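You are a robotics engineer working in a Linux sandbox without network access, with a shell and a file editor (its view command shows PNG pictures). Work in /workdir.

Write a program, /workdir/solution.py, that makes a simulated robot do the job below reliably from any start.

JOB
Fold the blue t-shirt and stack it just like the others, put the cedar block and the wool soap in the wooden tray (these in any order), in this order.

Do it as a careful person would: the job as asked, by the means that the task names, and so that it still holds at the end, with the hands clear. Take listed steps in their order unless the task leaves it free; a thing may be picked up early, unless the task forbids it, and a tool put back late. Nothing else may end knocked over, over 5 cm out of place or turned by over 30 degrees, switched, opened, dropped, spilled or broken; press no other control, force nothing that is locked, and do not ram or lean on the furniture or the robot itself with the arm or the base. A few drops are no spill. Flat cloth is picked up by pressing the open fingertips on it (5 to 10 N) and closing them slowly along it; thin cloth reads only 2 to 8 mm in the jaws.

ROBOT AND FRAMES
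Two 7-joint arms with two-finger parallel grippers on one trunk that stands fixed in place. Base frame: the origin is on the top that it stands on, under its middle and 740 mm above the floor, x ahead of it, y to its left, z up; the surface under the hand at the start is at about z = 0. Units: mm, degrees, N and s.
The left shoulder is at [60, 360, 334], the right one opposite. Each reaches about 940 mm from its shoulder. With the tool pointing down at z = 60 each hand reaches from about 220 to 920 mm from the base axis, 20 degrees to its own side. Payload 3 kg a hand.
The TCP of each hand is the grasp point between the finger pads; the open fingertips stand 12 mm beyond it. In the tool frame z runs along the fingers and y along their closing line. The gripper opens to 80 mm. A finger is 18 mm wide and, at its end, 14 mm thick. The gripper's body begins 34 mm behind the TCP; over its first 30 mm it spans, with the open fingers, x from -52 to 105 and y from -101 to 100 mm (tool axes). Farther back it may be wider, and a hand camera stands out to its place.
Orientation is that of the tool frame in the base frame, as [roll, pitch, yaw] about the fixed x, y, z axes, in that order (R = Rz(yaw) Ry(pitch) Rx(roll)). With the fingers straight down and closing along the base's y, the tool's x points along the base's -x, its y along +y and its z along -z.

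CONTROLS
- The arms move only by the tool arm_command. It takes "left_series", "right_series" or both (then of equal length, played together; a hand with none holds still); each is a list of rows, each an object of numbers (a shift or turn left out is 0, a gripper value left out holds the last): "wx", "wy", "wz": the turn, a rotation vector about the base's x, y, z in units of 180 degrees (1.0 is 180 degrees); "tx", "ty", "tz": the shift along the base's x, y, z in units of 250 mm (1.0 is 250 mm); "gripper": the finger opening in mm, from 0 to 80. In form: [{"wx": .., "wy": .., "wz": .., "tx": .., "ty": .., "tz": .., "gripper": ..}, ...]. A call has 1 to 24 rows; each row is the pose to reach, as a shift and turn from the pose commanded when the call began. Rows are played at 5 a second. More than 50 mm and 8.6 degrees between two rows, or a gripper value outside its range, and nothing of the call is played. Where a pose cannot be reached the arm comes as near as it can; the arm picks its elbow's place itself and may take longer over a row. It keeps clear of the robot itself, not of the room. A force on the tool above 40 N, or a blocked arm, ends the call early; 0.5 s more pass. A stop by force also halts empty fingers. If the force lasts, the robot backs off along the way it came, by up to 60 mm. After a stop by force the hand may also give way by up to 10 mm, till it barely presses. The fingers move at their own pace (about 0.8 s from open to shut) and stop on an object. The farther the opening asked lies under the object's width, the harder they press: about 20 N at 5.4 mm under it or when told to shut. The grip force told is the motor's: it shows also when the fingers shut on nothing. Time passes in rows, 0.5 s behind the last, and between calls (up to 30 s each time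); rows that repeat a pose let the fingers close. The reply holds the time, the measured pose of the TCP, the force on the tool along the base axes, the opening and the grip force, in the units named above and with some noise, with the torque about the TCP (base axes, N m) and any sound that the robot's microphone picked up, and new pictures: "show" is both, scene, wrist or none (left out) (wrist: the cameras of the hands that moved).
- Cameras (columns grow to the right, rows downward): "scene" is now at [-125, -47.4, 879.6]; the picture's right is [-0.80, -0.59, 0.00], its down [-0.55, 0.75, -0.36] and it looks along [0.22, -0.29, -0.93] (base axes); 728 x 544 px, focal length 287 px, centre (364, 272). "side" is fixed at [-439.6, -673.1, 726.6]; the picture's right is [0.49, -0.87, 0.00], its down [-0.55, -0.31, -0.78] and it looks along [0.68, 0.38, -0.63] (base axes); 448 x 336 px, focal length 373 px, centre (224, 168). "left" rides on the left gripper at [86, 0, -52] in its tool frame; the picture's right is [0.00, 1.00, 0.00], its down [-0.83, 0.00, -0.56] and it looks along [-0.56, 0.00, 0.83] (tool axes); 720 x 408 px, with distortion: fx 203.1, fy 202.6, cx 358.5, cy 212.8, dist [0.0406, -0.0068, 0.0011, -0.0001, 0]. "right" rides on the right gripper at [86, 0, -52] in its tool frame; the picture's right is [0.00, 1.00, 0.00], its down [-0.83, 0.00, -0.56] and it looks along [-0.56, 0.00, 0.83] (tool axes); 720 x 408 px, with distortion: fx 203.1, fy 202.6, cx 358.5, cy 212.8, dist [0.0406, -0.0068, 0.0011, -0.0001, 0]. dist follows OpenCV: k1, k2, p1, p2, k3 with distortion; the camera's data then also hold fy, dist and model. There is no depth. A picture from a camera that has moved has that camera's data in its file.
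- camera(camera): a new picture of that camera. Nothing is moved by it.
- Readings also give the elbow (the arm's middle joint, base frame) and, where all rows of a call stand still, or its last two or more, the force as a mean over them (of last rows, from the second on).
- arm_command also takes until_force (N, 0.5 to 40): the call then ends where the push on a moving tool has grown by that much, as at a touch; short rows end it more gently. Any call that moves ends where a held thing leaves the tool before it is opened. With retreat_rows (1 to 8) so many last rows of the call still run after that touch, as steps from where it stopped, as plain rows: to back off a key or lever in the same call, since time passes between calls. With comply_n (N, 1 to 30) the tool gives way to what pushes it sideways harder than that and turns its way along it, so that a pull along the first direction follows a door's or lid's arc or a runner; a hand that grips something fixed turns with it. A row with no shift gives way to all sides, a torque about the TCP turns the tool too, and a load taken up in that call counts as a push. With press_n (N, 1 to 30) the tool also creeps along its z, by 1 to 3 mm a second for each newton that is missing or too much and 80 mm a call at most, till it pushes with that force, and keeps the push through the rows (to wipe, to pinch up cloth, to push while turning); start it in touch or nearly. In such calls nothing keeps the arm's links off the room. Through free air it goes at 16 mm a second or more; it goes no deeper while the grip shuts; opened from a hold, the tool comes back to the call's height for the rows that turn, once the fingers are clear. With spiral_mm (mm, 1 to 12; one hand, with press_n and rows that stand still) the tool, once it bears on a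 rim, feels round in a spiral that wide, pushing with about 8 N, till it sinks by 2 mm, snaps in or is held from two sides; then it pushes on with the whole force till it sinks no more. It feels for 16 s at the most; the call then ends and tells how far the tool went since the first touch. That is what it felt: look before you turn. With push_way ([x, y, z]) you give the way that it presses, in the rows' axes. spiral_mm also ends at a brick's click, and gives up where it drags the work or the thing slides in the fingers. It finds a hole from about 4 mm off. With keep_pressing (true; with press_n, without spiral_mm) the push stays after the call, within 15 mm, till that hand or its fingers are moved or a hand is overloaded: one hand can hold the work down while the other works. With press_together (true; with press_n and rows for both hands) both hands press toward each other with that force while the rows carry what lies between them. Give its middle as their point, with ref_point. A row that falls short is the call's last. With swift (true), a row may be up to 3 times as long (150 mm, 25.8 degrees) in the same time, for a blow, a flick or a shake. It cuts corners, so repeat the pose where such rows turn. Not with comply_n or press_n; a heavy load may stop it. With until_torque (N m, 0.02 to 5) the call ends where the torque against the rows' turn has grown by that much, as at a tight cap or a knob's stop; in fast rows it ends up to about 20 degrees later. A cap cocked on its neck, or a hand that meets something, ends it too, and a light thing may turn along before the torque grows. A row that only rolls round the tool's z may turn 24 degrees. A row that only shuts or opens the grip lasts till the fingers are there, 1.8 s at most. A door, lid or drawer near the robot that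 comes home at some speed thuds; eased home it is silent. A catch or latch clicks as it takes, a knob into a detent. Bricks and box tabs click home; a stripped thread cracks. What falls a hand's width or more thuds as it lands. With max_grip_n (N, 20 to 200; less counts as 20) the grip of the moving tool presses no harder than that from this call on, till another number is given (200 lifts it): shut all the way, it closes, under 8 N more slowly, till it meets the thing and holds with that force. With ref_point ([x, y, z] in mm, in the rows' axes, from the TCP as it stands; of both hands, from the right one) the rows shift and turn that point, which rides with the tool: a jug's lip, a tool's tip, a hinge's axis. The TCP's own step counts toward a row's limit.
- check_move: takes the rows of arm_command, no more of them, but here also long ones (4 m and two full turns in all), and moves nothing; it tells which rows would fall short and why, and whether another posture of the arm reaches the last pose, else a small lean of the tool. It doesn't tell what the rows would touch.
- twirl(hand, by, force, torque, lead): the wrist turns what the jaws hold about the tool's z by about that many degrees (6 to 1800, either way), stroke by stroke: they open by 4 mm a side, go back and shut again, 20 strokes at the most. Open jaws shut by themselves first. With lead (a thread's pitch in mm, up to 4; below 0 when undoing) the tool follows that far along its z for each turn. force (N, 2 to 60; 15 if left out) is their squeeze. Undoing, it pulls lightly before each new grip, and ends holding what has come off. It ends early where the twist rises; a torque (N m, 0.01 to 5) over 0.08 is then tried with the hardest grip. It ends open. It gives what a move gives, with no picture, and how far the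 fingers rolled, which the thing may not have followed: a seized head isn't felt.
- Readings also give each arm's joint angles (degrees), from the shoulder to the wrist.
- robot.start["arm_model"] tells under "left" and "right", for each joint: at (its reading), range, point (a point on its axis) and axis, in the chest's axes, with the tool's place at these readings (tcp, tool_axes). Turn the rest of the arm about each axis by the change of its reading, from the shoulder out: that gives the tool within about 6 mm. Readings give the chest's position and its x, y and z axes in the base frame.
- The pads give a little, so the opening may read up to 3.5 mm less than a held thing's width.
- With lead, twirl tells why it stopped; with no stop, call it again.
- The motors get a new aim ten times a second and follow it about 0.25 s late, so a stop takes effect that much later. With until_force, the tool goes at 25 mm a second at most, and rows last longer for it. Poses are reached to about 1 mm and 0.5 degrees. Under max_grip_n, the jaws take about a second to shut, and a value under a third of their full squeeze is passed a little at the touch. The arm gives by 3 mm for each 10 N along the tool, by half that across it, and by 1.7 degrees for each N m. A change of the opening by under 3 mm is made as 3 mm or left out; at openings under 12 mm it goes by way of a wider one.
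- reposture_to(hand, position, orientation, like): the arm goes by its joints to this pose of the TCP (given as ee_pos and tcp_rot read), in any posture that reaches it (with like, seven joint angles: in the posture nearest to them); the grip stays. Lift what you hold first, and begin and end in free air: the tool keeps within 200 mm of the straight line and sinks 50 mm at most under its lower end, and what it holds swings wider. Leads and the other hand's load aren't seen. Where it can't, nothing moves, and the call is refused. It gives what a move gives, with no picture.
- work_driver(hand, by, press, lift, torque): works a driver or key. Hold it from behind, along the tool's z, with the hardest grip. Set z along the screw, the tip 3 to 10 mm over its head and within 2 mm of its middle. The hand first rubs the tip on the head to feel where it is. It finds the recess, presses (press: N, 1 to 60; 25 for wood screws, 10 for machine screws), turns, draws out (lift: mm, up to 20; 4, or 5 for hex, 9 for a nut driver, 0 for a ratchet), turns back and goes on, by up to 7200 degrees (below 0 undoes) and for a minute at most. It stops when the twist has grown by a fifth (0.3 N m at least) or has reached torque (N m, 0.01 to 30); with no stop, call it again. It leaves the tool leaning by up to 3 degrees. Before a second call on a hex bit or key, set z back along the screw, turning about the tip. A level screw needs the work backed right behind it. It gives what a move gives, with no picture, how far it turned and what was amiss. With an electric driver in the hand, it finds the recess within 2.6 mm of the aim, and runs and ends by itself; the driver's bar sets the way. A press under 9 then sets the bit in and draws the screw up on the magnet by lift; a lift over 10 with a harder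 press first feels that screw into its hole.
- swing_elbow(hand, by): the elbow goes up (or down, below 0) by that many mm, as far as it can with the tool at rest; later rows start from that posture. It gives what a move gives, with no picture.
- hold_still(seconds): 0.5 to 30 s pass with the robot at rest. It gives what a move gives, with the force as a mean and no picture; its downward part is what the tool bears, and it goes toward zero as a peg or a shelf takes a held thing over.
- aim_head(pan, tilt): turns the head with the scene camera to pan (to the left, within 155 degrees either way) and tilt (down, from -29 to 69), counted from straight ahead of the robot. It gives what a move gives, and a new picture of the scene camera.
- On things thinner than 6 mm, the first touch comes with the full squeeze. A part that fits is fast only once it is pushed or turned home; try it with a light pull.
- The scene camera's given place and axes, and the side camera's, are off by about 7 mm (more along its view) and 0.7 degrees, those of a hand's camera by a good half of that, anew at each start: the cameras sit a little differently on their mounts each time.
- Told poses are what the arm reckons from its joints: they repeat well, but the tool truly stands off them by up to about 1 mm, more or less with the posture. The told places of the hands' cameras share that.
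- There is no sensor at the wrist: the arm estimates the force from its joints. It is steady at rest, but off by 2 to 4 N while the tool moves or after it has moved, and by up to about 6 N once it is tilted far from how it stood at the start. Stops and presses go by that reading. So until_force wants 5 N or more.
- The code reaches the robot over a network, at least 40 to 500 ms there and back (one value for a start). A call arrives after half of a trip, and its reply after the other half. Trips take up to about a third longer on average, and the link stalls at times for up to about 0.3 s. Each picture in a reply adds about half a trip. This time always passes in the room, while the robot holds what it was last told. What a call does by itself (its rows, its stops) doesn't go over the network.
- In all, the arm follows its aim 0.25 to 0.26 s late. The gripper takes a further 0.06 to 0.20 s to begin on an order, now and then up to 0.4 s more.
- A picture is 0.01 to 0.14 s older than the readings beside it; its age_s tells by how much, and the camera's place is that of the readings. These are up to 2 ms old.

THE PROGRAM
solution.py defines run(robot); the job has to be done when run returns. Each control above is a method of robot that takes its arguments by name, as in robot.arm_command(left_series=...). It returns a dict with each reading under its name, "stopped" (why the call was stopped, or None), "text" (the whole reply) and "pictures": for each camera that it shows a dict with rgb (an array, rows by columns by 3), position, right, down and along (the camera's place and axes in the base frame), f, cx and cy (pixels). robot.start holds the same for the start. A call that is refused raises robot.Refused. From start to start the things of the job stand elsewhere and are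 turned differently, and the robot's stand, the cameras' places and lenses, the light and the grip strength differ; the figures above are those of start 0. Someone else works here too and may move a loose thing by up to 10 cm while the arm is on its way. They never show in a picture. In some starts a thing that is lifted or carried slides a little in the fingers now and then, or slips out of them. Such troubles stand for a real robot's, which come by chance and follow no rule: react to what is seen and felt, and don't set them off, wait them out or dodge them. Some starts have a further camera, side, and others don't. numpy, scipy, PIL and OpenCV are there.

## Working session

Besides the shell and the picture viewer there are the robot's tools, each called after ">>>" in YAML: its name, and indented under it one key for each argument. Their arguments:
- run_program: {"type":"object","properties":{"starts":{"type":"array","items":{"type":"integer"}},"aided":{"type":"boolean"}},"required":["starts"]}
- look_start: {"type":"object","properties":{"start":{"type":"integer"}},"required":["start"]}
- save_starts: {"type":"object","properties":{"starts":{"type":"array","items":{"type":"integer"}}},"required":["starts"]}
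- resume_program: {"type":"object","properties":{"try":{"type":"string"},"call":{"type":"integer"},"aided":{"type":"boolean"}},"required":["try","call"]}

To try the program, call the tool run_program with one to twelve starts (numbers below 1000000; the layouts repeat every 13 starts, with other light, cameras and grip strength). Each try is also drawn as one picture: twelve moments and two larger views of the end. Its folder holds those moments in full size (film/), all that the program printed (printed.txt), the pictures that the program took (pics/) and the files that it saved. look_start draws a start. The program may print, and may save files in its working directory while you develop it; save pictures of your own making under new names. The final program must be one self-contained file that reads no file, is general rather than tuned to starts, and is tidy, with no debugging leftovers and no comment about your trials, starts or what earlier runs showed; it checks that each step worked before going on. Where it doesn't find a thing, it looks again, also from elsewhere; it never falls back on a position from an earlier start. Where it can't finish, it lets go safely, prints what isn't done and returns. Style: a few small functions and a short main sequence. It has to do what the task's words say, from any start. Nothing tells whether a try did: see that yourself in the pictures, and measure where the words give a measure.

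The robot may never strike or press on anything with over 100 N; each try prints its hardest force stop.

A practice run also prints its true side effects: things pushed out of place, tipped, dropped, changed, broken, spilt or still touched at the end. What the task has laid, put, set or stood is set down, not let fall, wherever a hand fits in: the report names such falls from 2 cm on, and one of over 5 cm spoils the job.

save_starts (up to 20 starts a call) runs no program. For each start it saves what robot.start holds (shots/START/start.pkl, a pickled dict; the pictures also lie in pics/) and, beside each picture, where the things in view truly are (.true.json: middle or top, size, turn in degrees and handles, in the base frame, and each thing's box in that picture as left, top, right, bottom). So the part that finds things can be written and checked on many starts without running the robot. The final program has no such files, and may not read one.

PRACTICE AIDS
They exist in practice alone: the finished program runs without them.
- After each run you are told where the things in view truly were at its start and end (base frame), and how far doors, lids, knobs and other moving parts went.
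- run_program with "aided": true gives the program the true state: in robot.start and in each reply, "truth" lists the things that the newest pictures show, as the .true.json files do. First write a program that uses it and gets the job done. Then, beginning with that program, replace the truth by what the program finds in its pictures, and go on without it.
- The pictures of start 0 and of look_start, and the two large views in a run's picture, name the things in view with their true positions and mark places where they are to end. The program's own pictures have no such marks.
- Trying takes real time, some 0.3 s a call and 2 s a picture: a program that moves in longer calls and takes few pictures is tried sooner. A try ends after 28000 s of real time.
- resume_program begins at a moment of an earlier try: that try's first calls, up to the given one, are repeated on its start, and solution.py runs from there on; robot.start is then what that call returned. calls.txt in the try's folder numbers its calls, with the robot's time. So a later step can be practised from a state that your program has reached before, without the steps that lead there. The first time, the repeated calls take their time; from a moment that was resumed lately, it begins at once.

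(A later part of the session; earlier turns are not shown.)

>>> run_program:
  starts: [52,53,54,55,56,57]
  aided: true

```text
start 52: the program ran to its end; ended at 513 s after 206 calls; force stops 0; side effects: none; picture: runs/019_start52/film.png
truly, at the start (base frame, mm): blue tie-dyed t-shirt middle [172.0, -134.0, 32.0], its own corners (two of the hem, then the upper outer ends) [[251.0, -129.0, 1.0], [179.0, -139.0, 1.0], [123.0, -36.0, 1.0], [227.0, -211.0, 1.0]], the middle of its top edge [88.0, -112.0, 5.0], 21% lying open; cedar block middle [314.0, -477.0, 10.0], turned -116.0 degrees; market tray top [114.0, -621.0, 6.0], turned -86.0 degrees; wool soap middle [376.0, -483.0, 10.0], turned -79.0 degrees; folded teal t-shirt middle [108.0, -586.0, 37.0], turned -85.0 degrees; folded purple t-shirt middle [117.0, -581.0, 16.0], turned -87.0 degrees; wooden tray middle [114.0, -621.0, 11.0], turned -86.0 degrees
truly, at the end (base frame, mm): blue tie-dyed t-shirt middle [347.0, 28.0, 14.0], its own corners (two of the hem, then the upper outer ends) [[211.0, 58.0, 3.0], [260.0, -24.0, 24.0], [359.0, 57.0, 15.0], [365.0, 9.0, 19.0]], the middle of its top edge [250.0, 53.0, 2.0], 26% lying open; cedar block middle [314.0, -477.0, 10.0], turned -116.0 degrees; market tray top [114.0, -621.0, 6.0], turned -86.0 degrees; wool soap middle [376.0, -483.0, 10.0], turned -79.0 degrees; folded teal t-shirt middle [108.0, -586.0, 37.0], turned -85.0 degrees; folded purple t-shirt middle [117.0, -581.0, 16.0], turned -87.0 degrees

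start 53: the program ran to its end; ended at 462 s after 206 calls; force stops 0; side effects: none; picture: runs/019_start53/film.png
truly, at the start (base frame, mm): blue tie-dyed t-shirt middle [172.0, -134.0, 32.0], its own corners (two of the hem, then the upper outer ends) [[251.0, -129.0, 1.0], [179.0, -139.0, 1.0], [123.0, -36.0, 1.0], [227.0, -211.0, 1.0]], the middle of its top edge [88.0, -112.0, 5.0], 21% lying open; cedar block middle [299.0, -473.0, 10.0], turned -111.0 degrees; market tray top [120.0, -618.0, 6.0], turned -90.0 degrees; wool soap middle [399.0, -484.0, 10.0], turned -97.0 degrees; folded teal t-shirt middle [116.0, -582.0, 37.0], turned -89.0 degrees
truly, at the end (base frame, mm): blue tie-dyed t-shirt middle [323.0, 2.0, 14.0], its own corners (two of the hem, then the upper outer ends) [[201.0, 29.0, 5.0], [218.0, -43.0, 8.0], [313.0, 43.0, 15.0], [339.0, -9.0, 15.0]], the middle of its top edge [212.0, 1.0, 3.0], 25% lying open; cedar block middle [299.0, -473.0, 10.0], turned -111.0 degrees; market tray top [120.0, -618.0, 6.0], turned -90.0 degrees; wool soap middle [399.0, -484.0, 10.0], turned -97.0 degrees; folded teal t-shirt middle [116.0, -582.0, 37.0], turned -89.0 degrees; folded purple t-shirt middle [124.0, -580.0, 16.0], turned -90.0 degrees; wooden tray middle [120.0, -618.0, 11.0], turned -90.0 degrees

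start 54: the program ran to its end; ended at 449 s after 206 calls; force stops 0; side effects: none; picture: runs/019_start54/film.png
truly, at the start (base frame, mm): blue tie-dyed t-shirt middle [172.0, -134.0, 32.0], its own corners (two of the hem, then the upper outer ends) [[251.0, -129.0, 1.0], [179.0, -139.0, 1.0], [123.0, -36.0, 1.0], [227.0, -211.0, 1.0]], the middle of its top edge [88.0, -112.0, 5.0], 21% lying open; cedar block middle [311.0, -460.0, 10.0], turned -95.0 degrees; market tray top [115.0, -647.0, 6.0], turned -95.0 degrees; wool soap middle [369.0, -469.0, 10.0], turned -97.0 degrees; folded teal t-shirt middle [114.0, -611.0, 37.0], turned -95.0 degrees; folded purple t-shirt middle [122.0, -614.0, 16.0], turned -96.0 degrees
truly, at the end (base frame, mm): blue tie-dyed t-shirt middle [337.0, -4.0, 14.0], its own corners (two of the hem, then the upper outer ends) [[244.0, 44.0, 34.0], [225.0, -31.0, 16.0], [348.0, 19.0, 11.0], [333.0, -25.0, 15.0]], the middle of its top edge [222.0, 4.0, 2.0], 25% lying open; cedar block middle [311.0, -460.0, 10.0], turned -95.0 degrees; market tray top [115.0, -647.0, 6.0], turned -95.0 degrees; wool soap middle [369.0, -469.0, 10.0], turned -97.0 degrees; folded teal t-shirt middle [114.0, -611.0, 37.0], turned -95.0 degrees; folded purple t-shirt middle [122.0, -614.0, 16.0], turned -96.0 degrees

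start 55: the program ran to its end; ended at 573 s after 206 calls; force stops 0; side effects: none; picture: runs/019_start55/film.png
truly, at the start (base frame, mm): blue tie-dyed t-shirt middle [172.0, -134.0, 32.0], its own corners (two of the hem, then the upper outer ends) [[251.0, -129.0, 1.0], [179.0, -139.0, 1.0], [123.0, -36.0, 1.0], [227.0, -211.0, 1.0]], the middle of its top edge [88.0, -112.0, 5.0], 21% lying open; cedar block middle [285.0, -465.0, 10.0], turned -95.0 degrees; market tray top [107.0, -652.0, 6.0], turned -90.0 degrees; wool soap middle [362.0, -466.0, 10.0], turned -104.0 degrees; folded teal t-shirt middle [103.0, -616.0, 37.0], turned -89.0 degrees; folded purple t-shirt middle [111.0, -614.0, 16.0], turned -90.0 degrees; wooden tray middle [107.0, -652.0, 11.0], turned -90.0 degrees
truly, at the end (base frame, mm): blue tie-dyed t-shirt middle [325.0, 50.0, 15.0], its own corners (two of the hem, then the upper outer ends) [[235.0, 91.0, 5.0], [204.0, 27.0, 25.0], [326.0, 71.0, 27.0], [326.0, 48.0, 11.0]], the middle of its top edge [210.0, 68.0, 2.0], 25% lying open; cedar block middle [285.0, -465.0, 10.0], turned -95.0 degrees; wool soap middle [362.0, -466.0, 10.0], turned -104.0 degrees; folded teal t-shirt middle [103.0, -616.0, 37.0], turned -89.0 degrees

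start 56: the program ran to its end; ended at 620 s after 270 calls; force stops 0; side effects: none; picture: runs/019_start56/film.png
truly, at the start (base frame, mm): blue tie-dyed t-shirt middle [172.0, -134.0, 32.0], its own corners (two of the hem, then the upper outer ends) [[251.0, -129.0, 1.0], [179.0, -139.0, 1.0], [123.0, -36.0, 1.0], [227.0, -211.0, 1.0]], the middle of its top edge [88.0, -112.0, 5.0], 21% lying open; cedar block middle [284.0, -443.0, 10.0], turned -92.0 degrees; wool soap middle [370.0, -481.0, 10.0], turned -69.0 degrees; folded teal t-shirt middle [100.0, -631.0, 37.0], turned -90.0 degrees
truly, at the end (base frame, mm): blue tie-dyed t-shirt middle [347.0, -33.0, 13.0], its own corners (two of the hem, then the upper outer ends) [[232.0, -7.0, 6.0], [268.0, -92.0, 13.0], [345.0, -47.0, 26.0], [341.0, -58.0, 10.0]], the middle of its top edge [234.0, -37.0, 2.0], 25% lying open; cedar block middle [284.0, -443.0, 10.0], turned -92.0 degrees; wool soap middle [370.0, -481.0, 10.0], turned -69.0 degrees; folded teal t-shirt middle [100.0, -631.0, 37.0], turned -90.0 degrees

start 57: the program ran to its end; ended at 488 s after 206 calls; force stops 0; side effects: none; picture: runs/019_start57/film.png
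truly, at the start (base frame, mm): blue tie-dyed t-shirt middle [172.0, -134.0, 32.0], its own corners (two of the hem, then the upper outer ends) [[251.0, -129.0, 1.0], [179.0, -139.0, 1.0], [123.0, -36.0, 1.0], [227.0, -211.0, 1.0]], the middle of its top edge [88.0, -112.0, 5.0], 21% lying open; cedar block middle [296.0, -481.0, 10.0], turned -96.0 degrees; market tray top [106.0, -631.0, 6.0], turned -89.0 degrees; wool soap middle [400.0, -459.0, 10.0], turned -89.0 degrees; folded teal t-shirt middle [102.0, -595.0, 37.0], turned -89.0 degrees; folded purple t-shirt middle [110.0, -593.0, 16.0], turned -90.0 degrees
truly, at the end (base frame, mm): blue tie-dyed t-shirt middle [329.0, -13.0, 14.0], its own corners (two of the hem, then the upper outer ends) [[239.0, 50.0, 6.0], [221.0, -27.0, 10.0], [319.0, 14.0, 17.0], [335.0, -53.0, 18.0]], the middle of its top edge [220.0, 10.0, 2.0], 26% lying open; cedar block middle [296.0, -481.0, 10.0], turned -96.0 degrees; market tray top [106.0, -631.0, 6.0], turned -89.0 degrees; wool soap middle [400.0, -459.0, 10.0], turned -89.0 degrees; folded teal t-shirt middle [102.0, -595.0, 37.0], turned -89.0 degrees; folded purple t-shirt middle [110.0, -593.0, 16.0], turned -90.0 degrees
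```

```bash
cd /workdir && wc -l src/*.py && cat src/a_core.py
```

```text
  284 src/a_core.py
  199 src/b_unfold.py
   97 src/c_fold.py
   86 src/d_tray.py
   83 src/e_things.py
   14 src/f_main.py
    2 src/x_all.py
   14 src/x_gather.py
   24 src/x_sleeve.py
   45 src/x_try1.py
   73 src/z_debug.py
  921 total
"""Folds the blue t-shirt, stacks it on the pile, then puts the block and the soap in the tray."""
import math

import cv2
import numpy as np
from scipy.spatial.transform import Rotation

HANDS = ("left", "right")
SIDE = {"left": 1, "right": -1}
HOME_JOINTS = [-15, -25, 0, 150, 0, 55, -15]
TABLE = (-50, 740, -830, 560)       # x and y limits of the table top
BASES = {"left": (60, 360), "right": (60, -360)}
X_MAX = 643                         # farthest TCP at which the gripper's body clears the back wall
PINCH_Z = 14                        # TCP height at which the fingertips press on flat cloth


class Trouble(Exception):
    """A step did not work."""


# ---------------------------------------------------------------- geometry

def length(vector):
    return np.linalg.norm(vector, axis=-1)


def unit(vector):
    return np.asarray(vector, float) / max(length(vector), 1e-9)


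def heading(vector):
    return math.degrees(math.atan2(vector[1], vector[0]))


def toward(degrees):
    return np.array([math.cos(math.radians(degrees)), math.sin(math.radians(degrees))])


def across(vector):
    return np.array([-vector[1], vector[0]])


def nearest_turn(yaw, wanted, period=180):
    return wanted + (yaw - wanted + period / 2) % period - period / 2


def down(yaw=0.0, lean=0.0, roll=0.0):
    """Fingers down, closing across `yaw`; they lean toward `yaw`, and roll to its left."""
    return Rotation.from_euler("ZXY", [yaw, roll, 180 - lean], degrees=True)


def reaches(hand, spots):
    far = length(np.asarray(spots) - BASES[hand])
    x, y = np.moveaxis(spots, -1, 0)
    return (far > 275) & (far < 790) & (x > 140) & (x < X_MAX + 25) & (np.abs(y) < 650)


class Frame:
    """A place and a direction on the table."""

    def __init__(self, centre, yaw):
        self.centre, self.yaw = np.asarray(centre, float), yaw
        self.axes = np.array([toward(yaw), toward(yaw + 90)])

    def world(self, points):
        return self.centre + np.asarray(points, float) @ self.axes

    def local(self, points):
        return (points - self.centre) @ self.axes.T


# ---------------------------------------------------------------- arms

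class Arms:
    """Moves the hands through poses given in the base frame."""

    def __init__(self, robot):
        self.robot = robot
        self.reading = robot.start
        self.aim = {hand: self.pose(hand) for hand in HANDS}

    def pose(self, hand):
        turn = Rotation.from_euler("xyz", self.reading[hand + "_tcp_rot"], degrees=True)
        return np.array(self.reading[hand + "_ee_pos"], float), turn

    def at(self, hand):
        return self.aim[hand][0].copy()

    def width(self, hand):
        return self.reading[hand + "_grip_width"]

    def row(self, hand, place, turn, grip):
        shift = (np.asarray(place, float) - self.aim[hand][0]) / 250
        spin = (turn * self.aim[hand][1].inv()).as_rotvec() / math.pi
        row = dict(zip(("tx", "ty", "tz", "wx", "wy", "wz"), map(float, [*shift, *spin])))
        return row if grip is None else dict(row, gripper=float(grip))

    def play(self, paths, **options):
        """Plays equally long lists of (place, turn, grip); tells whether they ran to their end."""
        for first in range(0, len(next(iter(paths.values()))), 24):
            parts = {hand: path[first:first + 24] for hand, path in paths.items()}
            series = {hand + "_series": [self.row(hand, *pose) for pose in part]
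                      for hand, part in parts.items()}
            self.reading = self.robot.arm_command(**series, **options)
            arrived = not self.reading["stopped"]
            for hand, part in parts.items():
                place, turn = self.pose(hand)
                arrived &= bool(length(place - part[-1][0]) < 10 and (turn * part[-1][1].inv()).magnitude() < 0.08)
            for hand, part in parts.items():
                self.aim[hand] = (np.array(part[-1][0], float), part[-1][1]) if arrived else self.pose(hand)
            if not arrived:
                return False
        return True

    def move(self, ways, step=45, **options):
        """Goes straight from waypoint to waypoint; each is (place[, turn[, grip]])."""
        paths = {hand: [] for hand in ways}
        now = {hand: self.aim[hand] for hand in ways}
        for goals in zip(*ways.values()):
            legs = {}
            for hand, goal in zip(ways, goals):
                place, turn, grip = (*goal, None, None)[:3]
                turn = now[hand][1] if turn is None else turn
                legs[hand] = (np.asarray(place, float) - now[hand][0],
                              (turn * now[hand][1].inv()).as_rotvec(), grip)
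            count = max(max(length(shift) / step, length(spin) / 0.14) for shift, spin, _ in legs.values())
            count = max(1, math.ceil(count))
            for hand, (shift, spin, grip) in legs.items():
                place, turn = now[hand]
                paths[hand] += [(place + shift * part, Rotation.from_rotvec(spin * part) * turn, grip)
                                for part in np.arange(1, count + 1) / count]
                now[hand] = paths[hand][-1][:2]
        return self.play(paths, **options)

    def go(self, ways, step=45, **options):
        if not self.move(ways, step, **options):
            raise Trouble("a move was cut short: %s" % (self.reading["stopped"] or "out of reach"))

    def grip(self, hands, opening):
        self.move({hand: [(self.at(hand), None, opening)] for hand in hands})

    def park(self, *hands):
        """Raises the hands and brings each to its own side in an easy posture."""
        rises = {}
        for hand in hands:
            out = self.at(hand)[:2] - BASES[hand]
            if self.at(hand)[2] < 150:
                rises[hand] = [([*(BASES[hand] + unit(out) * max(length(out), 340)), 160],)]
        if rises:
            self.move(rises)
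        for hand in hands:
            home = [430, 480 * SIDE[hand], 300]
            if length(self.at(hand) - home) > 5:
                self.reading = self.robot.reposture_to(hand=hand, position=home, orientation=[180, 0, 180],
                                                       like=HOME_JOINTS)
                self.aim[hand] = self.pose(hand)

    def clear(self):
        """Sets down whatever the hands hold, and parks them."""
        for hand in HANDS:
            if self.width(hand) < 12 and self.at(hand)[2] > 100:
                self.move({hand: [([max(self.at(hand)[0], 400), self.at(hand)[1], 100],)]}, step=30)
        self.move({hand: [(self.at(hand), None, min(self.width(hand) + 30, 80))] for hand in HANDS})
        self.park(*HANDS)

    def look(self, hand, place, lean=-34):
        """A picture from the hand's camera; at this lean it looks straight down."""
        self.go({hand: [(place, down(0, lean), 80)]})
        return self.robot.camera(camera=hand)["pictures"][hand]


# ---------------------------------------------------------------- seeing

def project(picture, points):
    offset = points - picture["position"]
    depth = np.maximum(offset @ picture["along"], 1e-3)
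    x, y = offset @ picture["right"] / depth, offset @ picture["down"] / depth
    k1, k2, p1, p2, k3 = picture.get("dist", [0] * 5)
    r2 = np.minimum(x * x + y * y, 6)
    scale = 1 + k1 * r2 + k2 * r2 ** 2 + k3 * r2 ** 3
    u = x * scale + 2 * p1 * x * y + p2 * (r2 + 2 * x * x)
    v = y * scale + p1 * (r2 + 2 * y * y) + 2 * p2 * x * y
    return u * picture["f"] + picture["cx"], v * picture.get("fy", picture["f"]) + picture["cy"]


def disc(radius):
    return cv2.getStructuringElement(cv2.MORPH_ELLIPSE, (2 * int(radius) + 1,) * 2)


def around(centre, reach):
    return centre[0] - reach, centre[0] + reach, centre[1] - reach, centre[1] + reach


class View:
    """A picture laid onto the level plane at height z, its colours relative to the table's."""

    def __init__(self, picture, z, area=TABLE, cell=2.0):
        self.cell, self.origin = cell, np.array([area[0], area[2]], float)
        x, y = np.meshgrid(np.arange(area[0], area[1], cell), np.arange(area[2], area[3], cell), indexing="ij")
        self.xy = np.dstack([x, y])
        u, v = project(picture, np.dstack([x, y, np.full_like(x, z)]))
        raw = cv2.GaussianBlur(picture["rgb"].astype(np.float32), (0, 0), 0.7)
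        pixels = raw[::4, ::4].reshape(-1, 3)
        red, green, blue = pixels.T
        wood = np.median(pixels[(red > 1.25 * blue) & (green > 1.1 * blue) & (red > 80)], axis=0)
        rgb = cv2.remap(raw, u.astype(np.float32), v.astype(np.float32), cv2.INTER_LINEAR) / wood
        self.red, self.green, self.blue = np.moveaxis(rgb + 0.02, 2, 0)

    def pixels(self, points):
        return np.round((np.asarray(points) - self.origin) / self.cell)[..., ::-1].astype(np.int32)

    def draw(self, *outlines):
        mask = np.zeros(self.red.shape, np.uint8)
        for outline in outlines:
            cv2.fillPoly(mask, [self.pixels(outline)], 1)
        return mask > 0

    def patch(self, mask, least):
        """The outline of the largest patch in the mask, or None if that is under `least` mm2."""
        contours, _ = cv2.findContours(mask.astype(np.uint8), cv2.RETR_EXTERNAL, cv2.CHAIN_APPROX_NONE)
        largest = max(contours, key=cv2.contourArea, default=None)
        if largest is None or cv2.contourArea(largest) * self.cell ** 2 < least:
            return None
        return largest[:, 0, ::-1] * self.cell + self.origin

    def match(self, weight, size, depth, margin, yaws):
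        """The rectangle in which `weight`, to `depth` from its edge, most exceeds that in a margin round it."""
        reach = math.ceil((length(size) / 2 + margin) / self.cell)
        grid = np.dstack(np.mgrid[-reach:reach + 1, -reach:reach + 1]) * self.cell
        centres = self.xy[reach:-reach, reach:-reach].reshape(-1, 2)
        found = []
        for yaw in yaws:
            beyond = (np.abs(Frame((0, 0), yaw).local(grid)) - np.array(size) / 2).max(axis=2)
            inner, outer = (np.clip(np.minimum(beyond - low, high - beyond) / self.cell + 0.5, 0, 1)
                            for low, high in ((-depth, 0), (0, margin)))
            kernel = inner / inner.sum() - outer / outer.sum()
            response = cv2.matchTemplate(weight.astype(np.float32), kernel.astype(np.float32), cv2.TM_CCORR)
            found.append((response.max(), Frame(centres[response.argmax()], yaw)))
        return max(found, key=lambda pair: pair[0])

    def is_blue(self):
        return (self.blue > 1.6 * self.green) & (self.blue > 2 * self.red) & (self.green > 0.95 * self.red)

    def is_cloth(self):
        return self.blue > 1.6 * self.red

    def is_white(self):
        return (self.blue > 1.27 * self.red) & (self.green > 0.75) & (self.green < 1.6 * self.red)

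    def is_cedar(self):
        return np.clip((0.9 - self.green / self.red) / 0.18, 0, 1) * (self.blue < 0.8 * self.red) * (self.red > 0.5)

    def is_label(self):
        pale = (self.blue > 1.15 * self.red) & (self.blue > 0.95)
        return cv2.morphologyEx(pale.astype(np.uint8), cv2.MORPH_CLOSE, disc(5 / self.cell)) > 0

    def dark_lines(self):
        shade = np.log(self.red)
        return np.clip(cv2.GaussianBlur(shade, (0, 0), 8 / self.cell) - shade, -0.1, 0.1)

    def with_print(self, cloth):
        """The cloth together with the white print on it."""
        cloth = cv2.morphologyEx(cloth.astype(np.uint8), cv2.MORPH_OPEN, disc(1))
        closed = cv2.morphologyEx(cloth, cv2.MORPH_CLOSE, disc(16 / self.cell)) > 0
        return (cloth > 0) | closed & (self.blue > 1.27 * self.red)


class Shirt:
    """A shirt as seen from above."""

    def __init__(self, view, outline):
        self.view, self.outline = view, outline
        self.mask = view.draw(outline)
        self.points = view.xy[self.mask]
        self.centre = self.points.mean(axis=0)
        inner = cv2.erode(self.mask.astype(np.uint8), disc(6 / view.cell)) > 0
        self.print_area = (inner & view.is_white()).sum() * view.cell ** 2

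    def farthest_from(self, point):
        return self.outline[np.argmax(length(self.outline - point))]

    def inside(self, tip, radius=42):
        """A spot to pinch, a little way in from a tip of the outline."""
        return self.points[length(self.points - tip) < radius].mean(axis=0)
```

```bash
cd /workdir && cat src/b_unfold.py src/c_fold.py
```

```text
def see_shirt(arms, first=(510, 0, 420), z=5):
    """Finds the blue shirt with the left hand's camera."""
    arms.park("right", "left")
    for place in (first, (330, 0, 450), (450, 250, 450), (450, -200, 450)):
        view = View(arms.look("left", place, -22), z)
        outline = view.patch(view.with_print(view.is_blue()), 8000)
        if outline is not None:
            arms.park("left")
            return Shirt(view, outline)
    raise Trouble("the blue shirt is not in sight")


# ---------------------------------------------------------------- holding cloth

def holding(arms, hands):
    return all(arms.width(hand) > 0.6 for hand in hands)


def abreast(middle, span, z, yaw=0, roll=0):
    """Poses of both hands side by side across `yaw`, their cameras outward."""
    return {hand: ([*Frame(middle, yaw).world((0, SIDE[hand] * span / 2)), z],
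                   down(yaw - 90 * SIDE[hand], 4 * (span < 200), roll * SIDE[hand])) for hand in HANDS}


def together(*stages):
    return {hand: [stage[hand] for stage in stages] for hand in HANDS}


def pinch(arms, spots, opening=46, heights=(PINCH_Z,)):
    """Presses the open fingertips on the cloth and shuts them; spots: hand -> (xy, turn)."""
    arms.go({hand: [([*xy, heights[0] + 110], turn, opening), ([*xy, heights[0] + 35],)]
             for hand, (xy, turn) in spots.items()})
    for z in heights:
        arms.move({hand: [([*xy, z], None, opening)] * 2 for hand, (xy, _) in spots.items()}, step=14)
        arms.grip(spots, 0)
        if holding(arms, spots):
            return
        arms.move({hand: [(arms.at(hand) + [0, 0, 10], None, opening)] * 4 for hand in spots})
    raise Trouble("the fingers shut on nothing")


def scoop(arms, spots, z=PINCH_Z, opening=42):
    """One finger pins the cloth, the other sweeps its edge in; spots: hand -> (xy, turn, outward)."""
    def pose(hand, gap, height):
        xy, turn, outward = spots[hand]
        x, y = xy + outward * (gap + 3) / 2
        return [min(x, X_MAX), y, height], turn, gap

    for hand in spots:
        arms.go({hand: [pose(hand, opening, z + 130)]})
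    arms.go({hand: [pose(hand, opening, z + 35)] for hand in spots})
    arms.move({hand: [pose(hand, opening, z)] * 2 for hand in spots}, step=14)
    arms.play({hand: [pose(hand, gap, z) for gap in np.linspace(opening, 0, 7)[1:]] for hand in spots})
    if not holding(arms, spots):
        raise Trouble("the fingers missed the cloth's edge")


def let_go(arms, ways, sweep=30, opening=18):
    """Opens a little and draws each hand off along its way, which lays the pinched edge flat."""
    steps = ((3, 0, 10), (8, 0, opening - 4), (sweep, 0, opening - 4), (sweep, 70, opening - 4))
    arms.move({hand: [(arms.at(hand) + [*(way * far), up], None, min(arms.width(hand) + gap, 80))
                      for far, up, gap in steps] for hand, way in ways.items()}, step=20)


def check_hold(arms, hands=HANDS):
    if not holding(arms, hands):
        raise Trouble("the shirt slipped out")


# ---------------------------------------------------------------- opening the shirt out

# Half of a t-shirt's outline as (across, up from the hem): hem, armpit, sleeve, shoulder, collar.
HALF_SHIRT = np.array([(0, 0), (160, 0), (160, 262), (196, 258), (238, 340), (140, 398), (48, 445), (0, 432)], float)
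SHIRT = np.vstack([HALF_SHIRT, HALF_SHIRT[-2:0:-1] * (-1, 1)])


def trail(arms, hand, side):
    """Hangs the shirt from the hand and draws it out across the table; gives where the held spot ends."""
    x, y, z = arms.at(hand)
    arms.go({hand: [([max(x, 260), y, max(z, 260)],), ([420, -110 * side, 560], down())]})
    low = 12 + 4 * min(arms.width(hand), 12)
    arms.go({hand: [([420, -110 * side, 480],), ([420, 240 * side, 60 + low],), ([420, 280 * side, low],)]})
    check_hold(arms, [hand])
    let_go(arms, {hand: np.array([0, side])})
    return [np.array([420, 300 * side])]


def drag_out(arms, hand, spot, yaw, side, **how):
    pinch(arms, {hand: (spot, down(nearest_turn(yaw, -30 * SIDE[hand])))}, **how)
    return trail(arms, hand, side)


def spread(arms, spots, widest, drop):
    """Lifts the shirt by two spots, pulls it taut and lays it down away from the robot; gives where they end."""
    right, left = sorted(spots, key=lambda spot: spot[1])
    middle, span, yaw = (left + right) / 2, length(left - right), heading(left - right) - 90
    pinch(arms, {hand: (place[:2], turn) for hand, (place, turn) in abreast(middle, span, 0, yaw).items()})
    top, span = drop + 50, min(span - 15, widest - 40)
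    arms.move(together(abreast(middle, span, 120, yaw), abreast((400, 0), span, top)))
    if holding(arms, HANDS) and not arms.move(together(abreast((400, 0), widest, top)), until_force=6):
        widest = length(arms.at("left") - arms.at("right")) - 14
    for hand, other in (HANDS, HANDS[::-1]):
        if holding(arms, [hand]) and not holding(arms, [other]):
            arms.park(other)
            return trail(arms, hand, SIDE[hand])
    start = (625 - drop, 0)
    arms.go(together(abreast((400, 0), widest, top), abreast(start, widest, top), abreast(start, widest, top)))
    check_hold(arms)
    arms.go(together(abreast(start, widest, drop), abreast((555, 0), widest, 65), abreast((600, 0), widest, 20)), step=STEP[0])
    let_go(arms, dict.fromkeys(HANDS, np.array([1, 0])))
    return [np.array([620, side * widest / 2]) for side in (1, -1)]


STEP = [35]
def fold_fit(shirt, held):
    """Finds by which two points a t-shirt that lies like this was held, and where its outline then is."""
    middle, span = np.mean(held, axis=0), length(held[0] - held[1])
    ring = np.vstack([SHIRT, SHIRT[:1]])
    along = np.r_[0, np.cumsum(length(np.diff(ring, axis=0)))]
    stops = np.union1d(along[:-1], np.arange(0, along[-1], 35))
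    holds = np.c_[np.interp(stops, along, ring[:, 0]), np.interp(stops, along, ring[:, 1])]
    behind = shirt.view.xy[..., 0] < middle[0] + 10
    best = (0, None, None)
    for a in holds[holds[:, 0] >= 0]:
        for b in holds[np.abs(length(holds - a) - span - 20) < 65]:
            for sign in (1, -1):
                flat = (SHIRT - (a + b) / 2) @ np.c_[across(unit(b - a)), unit(b - a) * sign]
                mask = shirt.view.draw(middle + flat, middle + flat * (-1, 1)) & behind
                score = (mask & shirt.mask).sum() / (mask | shirt.mask).sum()
                if score > best[0]:
                    best = (score, middle + np.c_[-np.abs(flat[:, 0]), flat[:, 1]], np.array([a, b]))
    return best


def spot_near(shirt, guess, outward):
    """A spot to pinch at the tip of the outline that lies near `guess` and points outward."""
    offset = shirt.outline - guess
    return shirt.inside(shirt.outline[np.argmax(offset @ unit(outward) - length(offset) ** 2 / 160)])


def free_tip(shirt, start):
    """A tip of the outline that is pointed, within reach and far from `start`."""
    tips = shirt.outline[::2]
    bulk = np.array([(length(shirt.points[::4] - tip) < 60).sum() for tip in tips]) * 4 * shirt.view.cell ** 2
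    near = reaches("left", tips) | reaches("right", tips)
    return tips[np.argmax(length(tips - start) - bulk / 40 + 1000 * near)]


def can_spread(spots):
    right, left = sorted(spots, key=lambda spot: spot[1])
    return length(left - right) > 240 and left[1] - right[1] > 120 and reaches("left", left) and reaches("right", right)


def pull_further(arms, shirt, held):
    """One pull toward the shirt lying flat: by a diagonal, by the sleeves, then by the hem."""
    score, outline, holds = fold_fit(shirt, held) if len(held) == 2 else (0, None, None)
    if score > 0.7:
        sleeves = [spot_near(shirt, outline[tip], outline[tip] - outline[pit]) for tip, pit in ((4, 2), (10, 12))]
        hem = [spot_near(shirt, outline[tip], unit(outline[tip] - outline[0]) + unit(outline[tip] - outline[pit]))
               for tip, pit in ((1, 2), (13, 12))]
        by_sleeves, by_hem = holds[:, 1].min() > 200, holds[:, 1].max() < 90
        if (by_sleeves or by_hem) and by_sleeves != (shirt.print_area > 3000):
            return drag_out(arms, "left", max(sleeves, key=lambda spot: spot[1]), 0, -1)
        if (by_sleeves or by_hem) and can_spread(hem):
            return spread(arms, hem, length(hem[0] - hem[1]) + 28, 435)
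        if can_spread(sleeves):
            return spread(arms, sleeves, 462, 330)
    tip = free_tip(shirt, held[0] if len(held) == 1 else shirt.centre)
    ends = [tip, shirt.farthest_from(tip)]
    spots = [shirt.inside(end) for end in ends]
    if len(held) == 1 and length(ends[0] - ends[1]) > 440 and can_spread(spots):
        return spread(arms, spots, 482, 330)
    hand = max(HANDS, key=lambda hand: (reaches(hand, tip), SIDE[hand] * (tip - shirt.centre)[1]))
    return drag_out(arms, hand, spots[0], heading(tip - spots[0]), SIDE[hand])


def loosen(arms, shirt):
    """Takes the top layer of a heap, so that the rest falls open."""
    shirt = see_shirt(arms, (min(shirt.centre[0] + 80, 500), max(shirt.centre[1], -200), 330), 30)
    hand = "left" if reaches("left", shirt.centre) else "right"
    return drag_out(arms, hand, shirt.centre, -60 * SIDE[hand], SIDE[hand], opening=70, heights=(72, 45, 16))


def open_out(arms):
    """Gets the shirt to lie flat and face down, its hem away from the robot."""
    shirt, held = see_shirt(arms, (380, -40, 420)), []
    for _ in range(16):
        try:
            heaped = not held and length(shirt.outline - shirt.centre).max() < 170
            held = loosen(arms, shirt) if heaped else pull_further(arms, shirt, held)
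        except Trouble:
            arms.clear()
            held = []
        shirt = see_shirt(arms)
        if len(held) == 2 and Layout(shirt).is_flat():
            return shirt
    raise Trouble("the shirt could not be laid flat")


# ---------------------------------------------------------------- folding

FOLDED = np.array([229, 182])       # length and width of a folded shirt


class Layout:
    """A shirt that lies lengthwise ahead of the robot; its frame is at the middle of the far end."""

    def __init__(self, shirt, stretch=(40, 200)):
        self.shirt, self.frame = shirt, Frame(shirt.centre, 0)
        for _ in range(3):
            u, v = self.frame.local(shirt.points).T
            end = np.median([u[np.abs(v - across_) < 5].max(initial=0) for across_ in range(-60, 61, 10)])
            rows = end - np.arange(*stretch, 10)
            bands = [v[np.abs(u - row) < 5] for row in rows]
            edges = np.array([(band.min(), band.max()) if band.size else (0, 0) for band in bands])
            slope, middle = np.polyfit(rows - end, edges.mean(axis=1), 1)
            self.frame = Frame(self.frame.world((end, middle)), self.frame.yaw + math.degrees(math.atan(slope)))
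        self.widths = edges[:, 1] - edges[:, 0]
        self.outline = self.frame.local(shirt.outline)
        self.length = -self.outline[:, 0].min()

    def sleeve(self, side):
        """The outermost point beside the chest."""
        upper = self.outline[self.outline[:, 0] < -0.5 * self.length]
        return upper[np.argmax(upper @ (-0.3, side))]

    def is_flat(self):
        return (self.shirt.print_area < 600 and self.length > 385 and abs(self.frame.yaw) < 15
                and 290 < self.widths.min() and self.widths.max() < 345)


def arc(start, end, count):
    """Points on a low arch from start to end."""
    rise = 0.4 * length(np.subtract(end, start)[:2])
    return [start + np.subtract(end, start) * (1 - math.cos(angle)) / 2 + [0, 0, rise * math.sin(angle)]
            for angle in np.linspace(0, math.pi, count + 1)[1:]]


def fold_over(arms, ends, z, count):
    """Carries what the hands hold over an arch to these places."""
    paths = {hand: [(place, arms.aim[hand][1], None) for place in arc(arms.at(hand), [*end, z], count)]
             for hand, end in ends.items()}
    if not arms.play(paths):
        raise Trouble("a fold was cut short")
    check_hold(arms, ends)


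def draw_sleeve(arms, flat, hand):
    """Draws a sleeve out from under the body by its upper corner."""
    frame, mirror = flat.frame, np.array([1, SIDE[hand]])
    tip = flat.sleeve(SIDE[hand]) * mirror
    pad = np.array([tip[0] + 8, max(tip[1] - 22, 150)])
    scoop(arms, {hand: (frame.world(pad * mirror), down(frame.yaw), frame.axes[1] * SIDE[hand])}, opening=36)
    goal = frame.world(np.array([113 - flat.length, 226]) * mirror)
    arms.go({hand: [(arms.at(hand) + [0, 0, 14],), ([*goal, 30],), ([*goal, 17],)]}, step=12)
    let_go(arms, {hand: frame.axes[1] * SIDE[hand]}, sweep=20)


def fold_side(arms, shirt, flat, near):
    """Folds one side in: its own hand takes the sleeve, the other the corner of the hem."""
    side, far = SIDE[near], HANDS[near == "left"]
    frame, mirror = flat.frame, np.array([1, side])
    outline = frame.local(shirt.outline) * mirror
    upper = outline[outline[:, 0] < -flat.length / 2]
    row = upper[np.argmax(upper @ (-0.3, 1)), 0] + 20
    pads = {hand: np.array([u, outline[np.abs(outline[:, 0] - u) < 6, 1].max() - 24])
            for hand, u in ((near, row), (far, -22))}
    outward = frame.axes[1] * side
    scoop(arms, {hand: (frame.world(pad * mirror), down(frame.yaw), outward) for hand, pad in pads.items()})
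    fold_over(arms, {hand: frame.world((u, FOLDED[1] - v) * mirror) for hand, (u, v) in pads.items()}, 24, 14)
    let_go(arms, dict.fromkeys(HANDS, -outward), opening=26)
    arms.park(far, near)


def fold_in_half(arms, strip):
    """Lays the hem over onto the shoulders."""
    frame, pad = strip.frame, -26
    span = 138
    scoop(arms, {hand: (place[:2], turn, frame.axes[0])
                 for hand, (place, turn) in abreast(frame.world((pad, 0)), span, 0, frame.yaw).items()}, 15)
    landing = frame.world((2 * (FOLDED[0] - strip.length) - pad + 8, 0))
    fold_over(arms, {hand: place[:2] for hand, (place, _) in abreast(landing, span, 0, frame.yaw).items()}, 38, 18)
    let_go(arms, dict.fromkeys(HANDS, -frame.axes[0]), sweep=40, opening=26)


def fold(arms):
    """Leaves the shirt folded on the table, chest down, the fold away from the robot."""
    shirt = open_out(arms)
    flat = Layout(shirt)
    for hand in HANDS:
        fold_side(arms, shirt, flat, hand)
        shirt = see_shirt(arms)
    fold_in_half(arms, Layout(shirt, (40, 360)))
    return Layout(see_shirt(arms, (430, 0, 300), 12), (30, 170))
```

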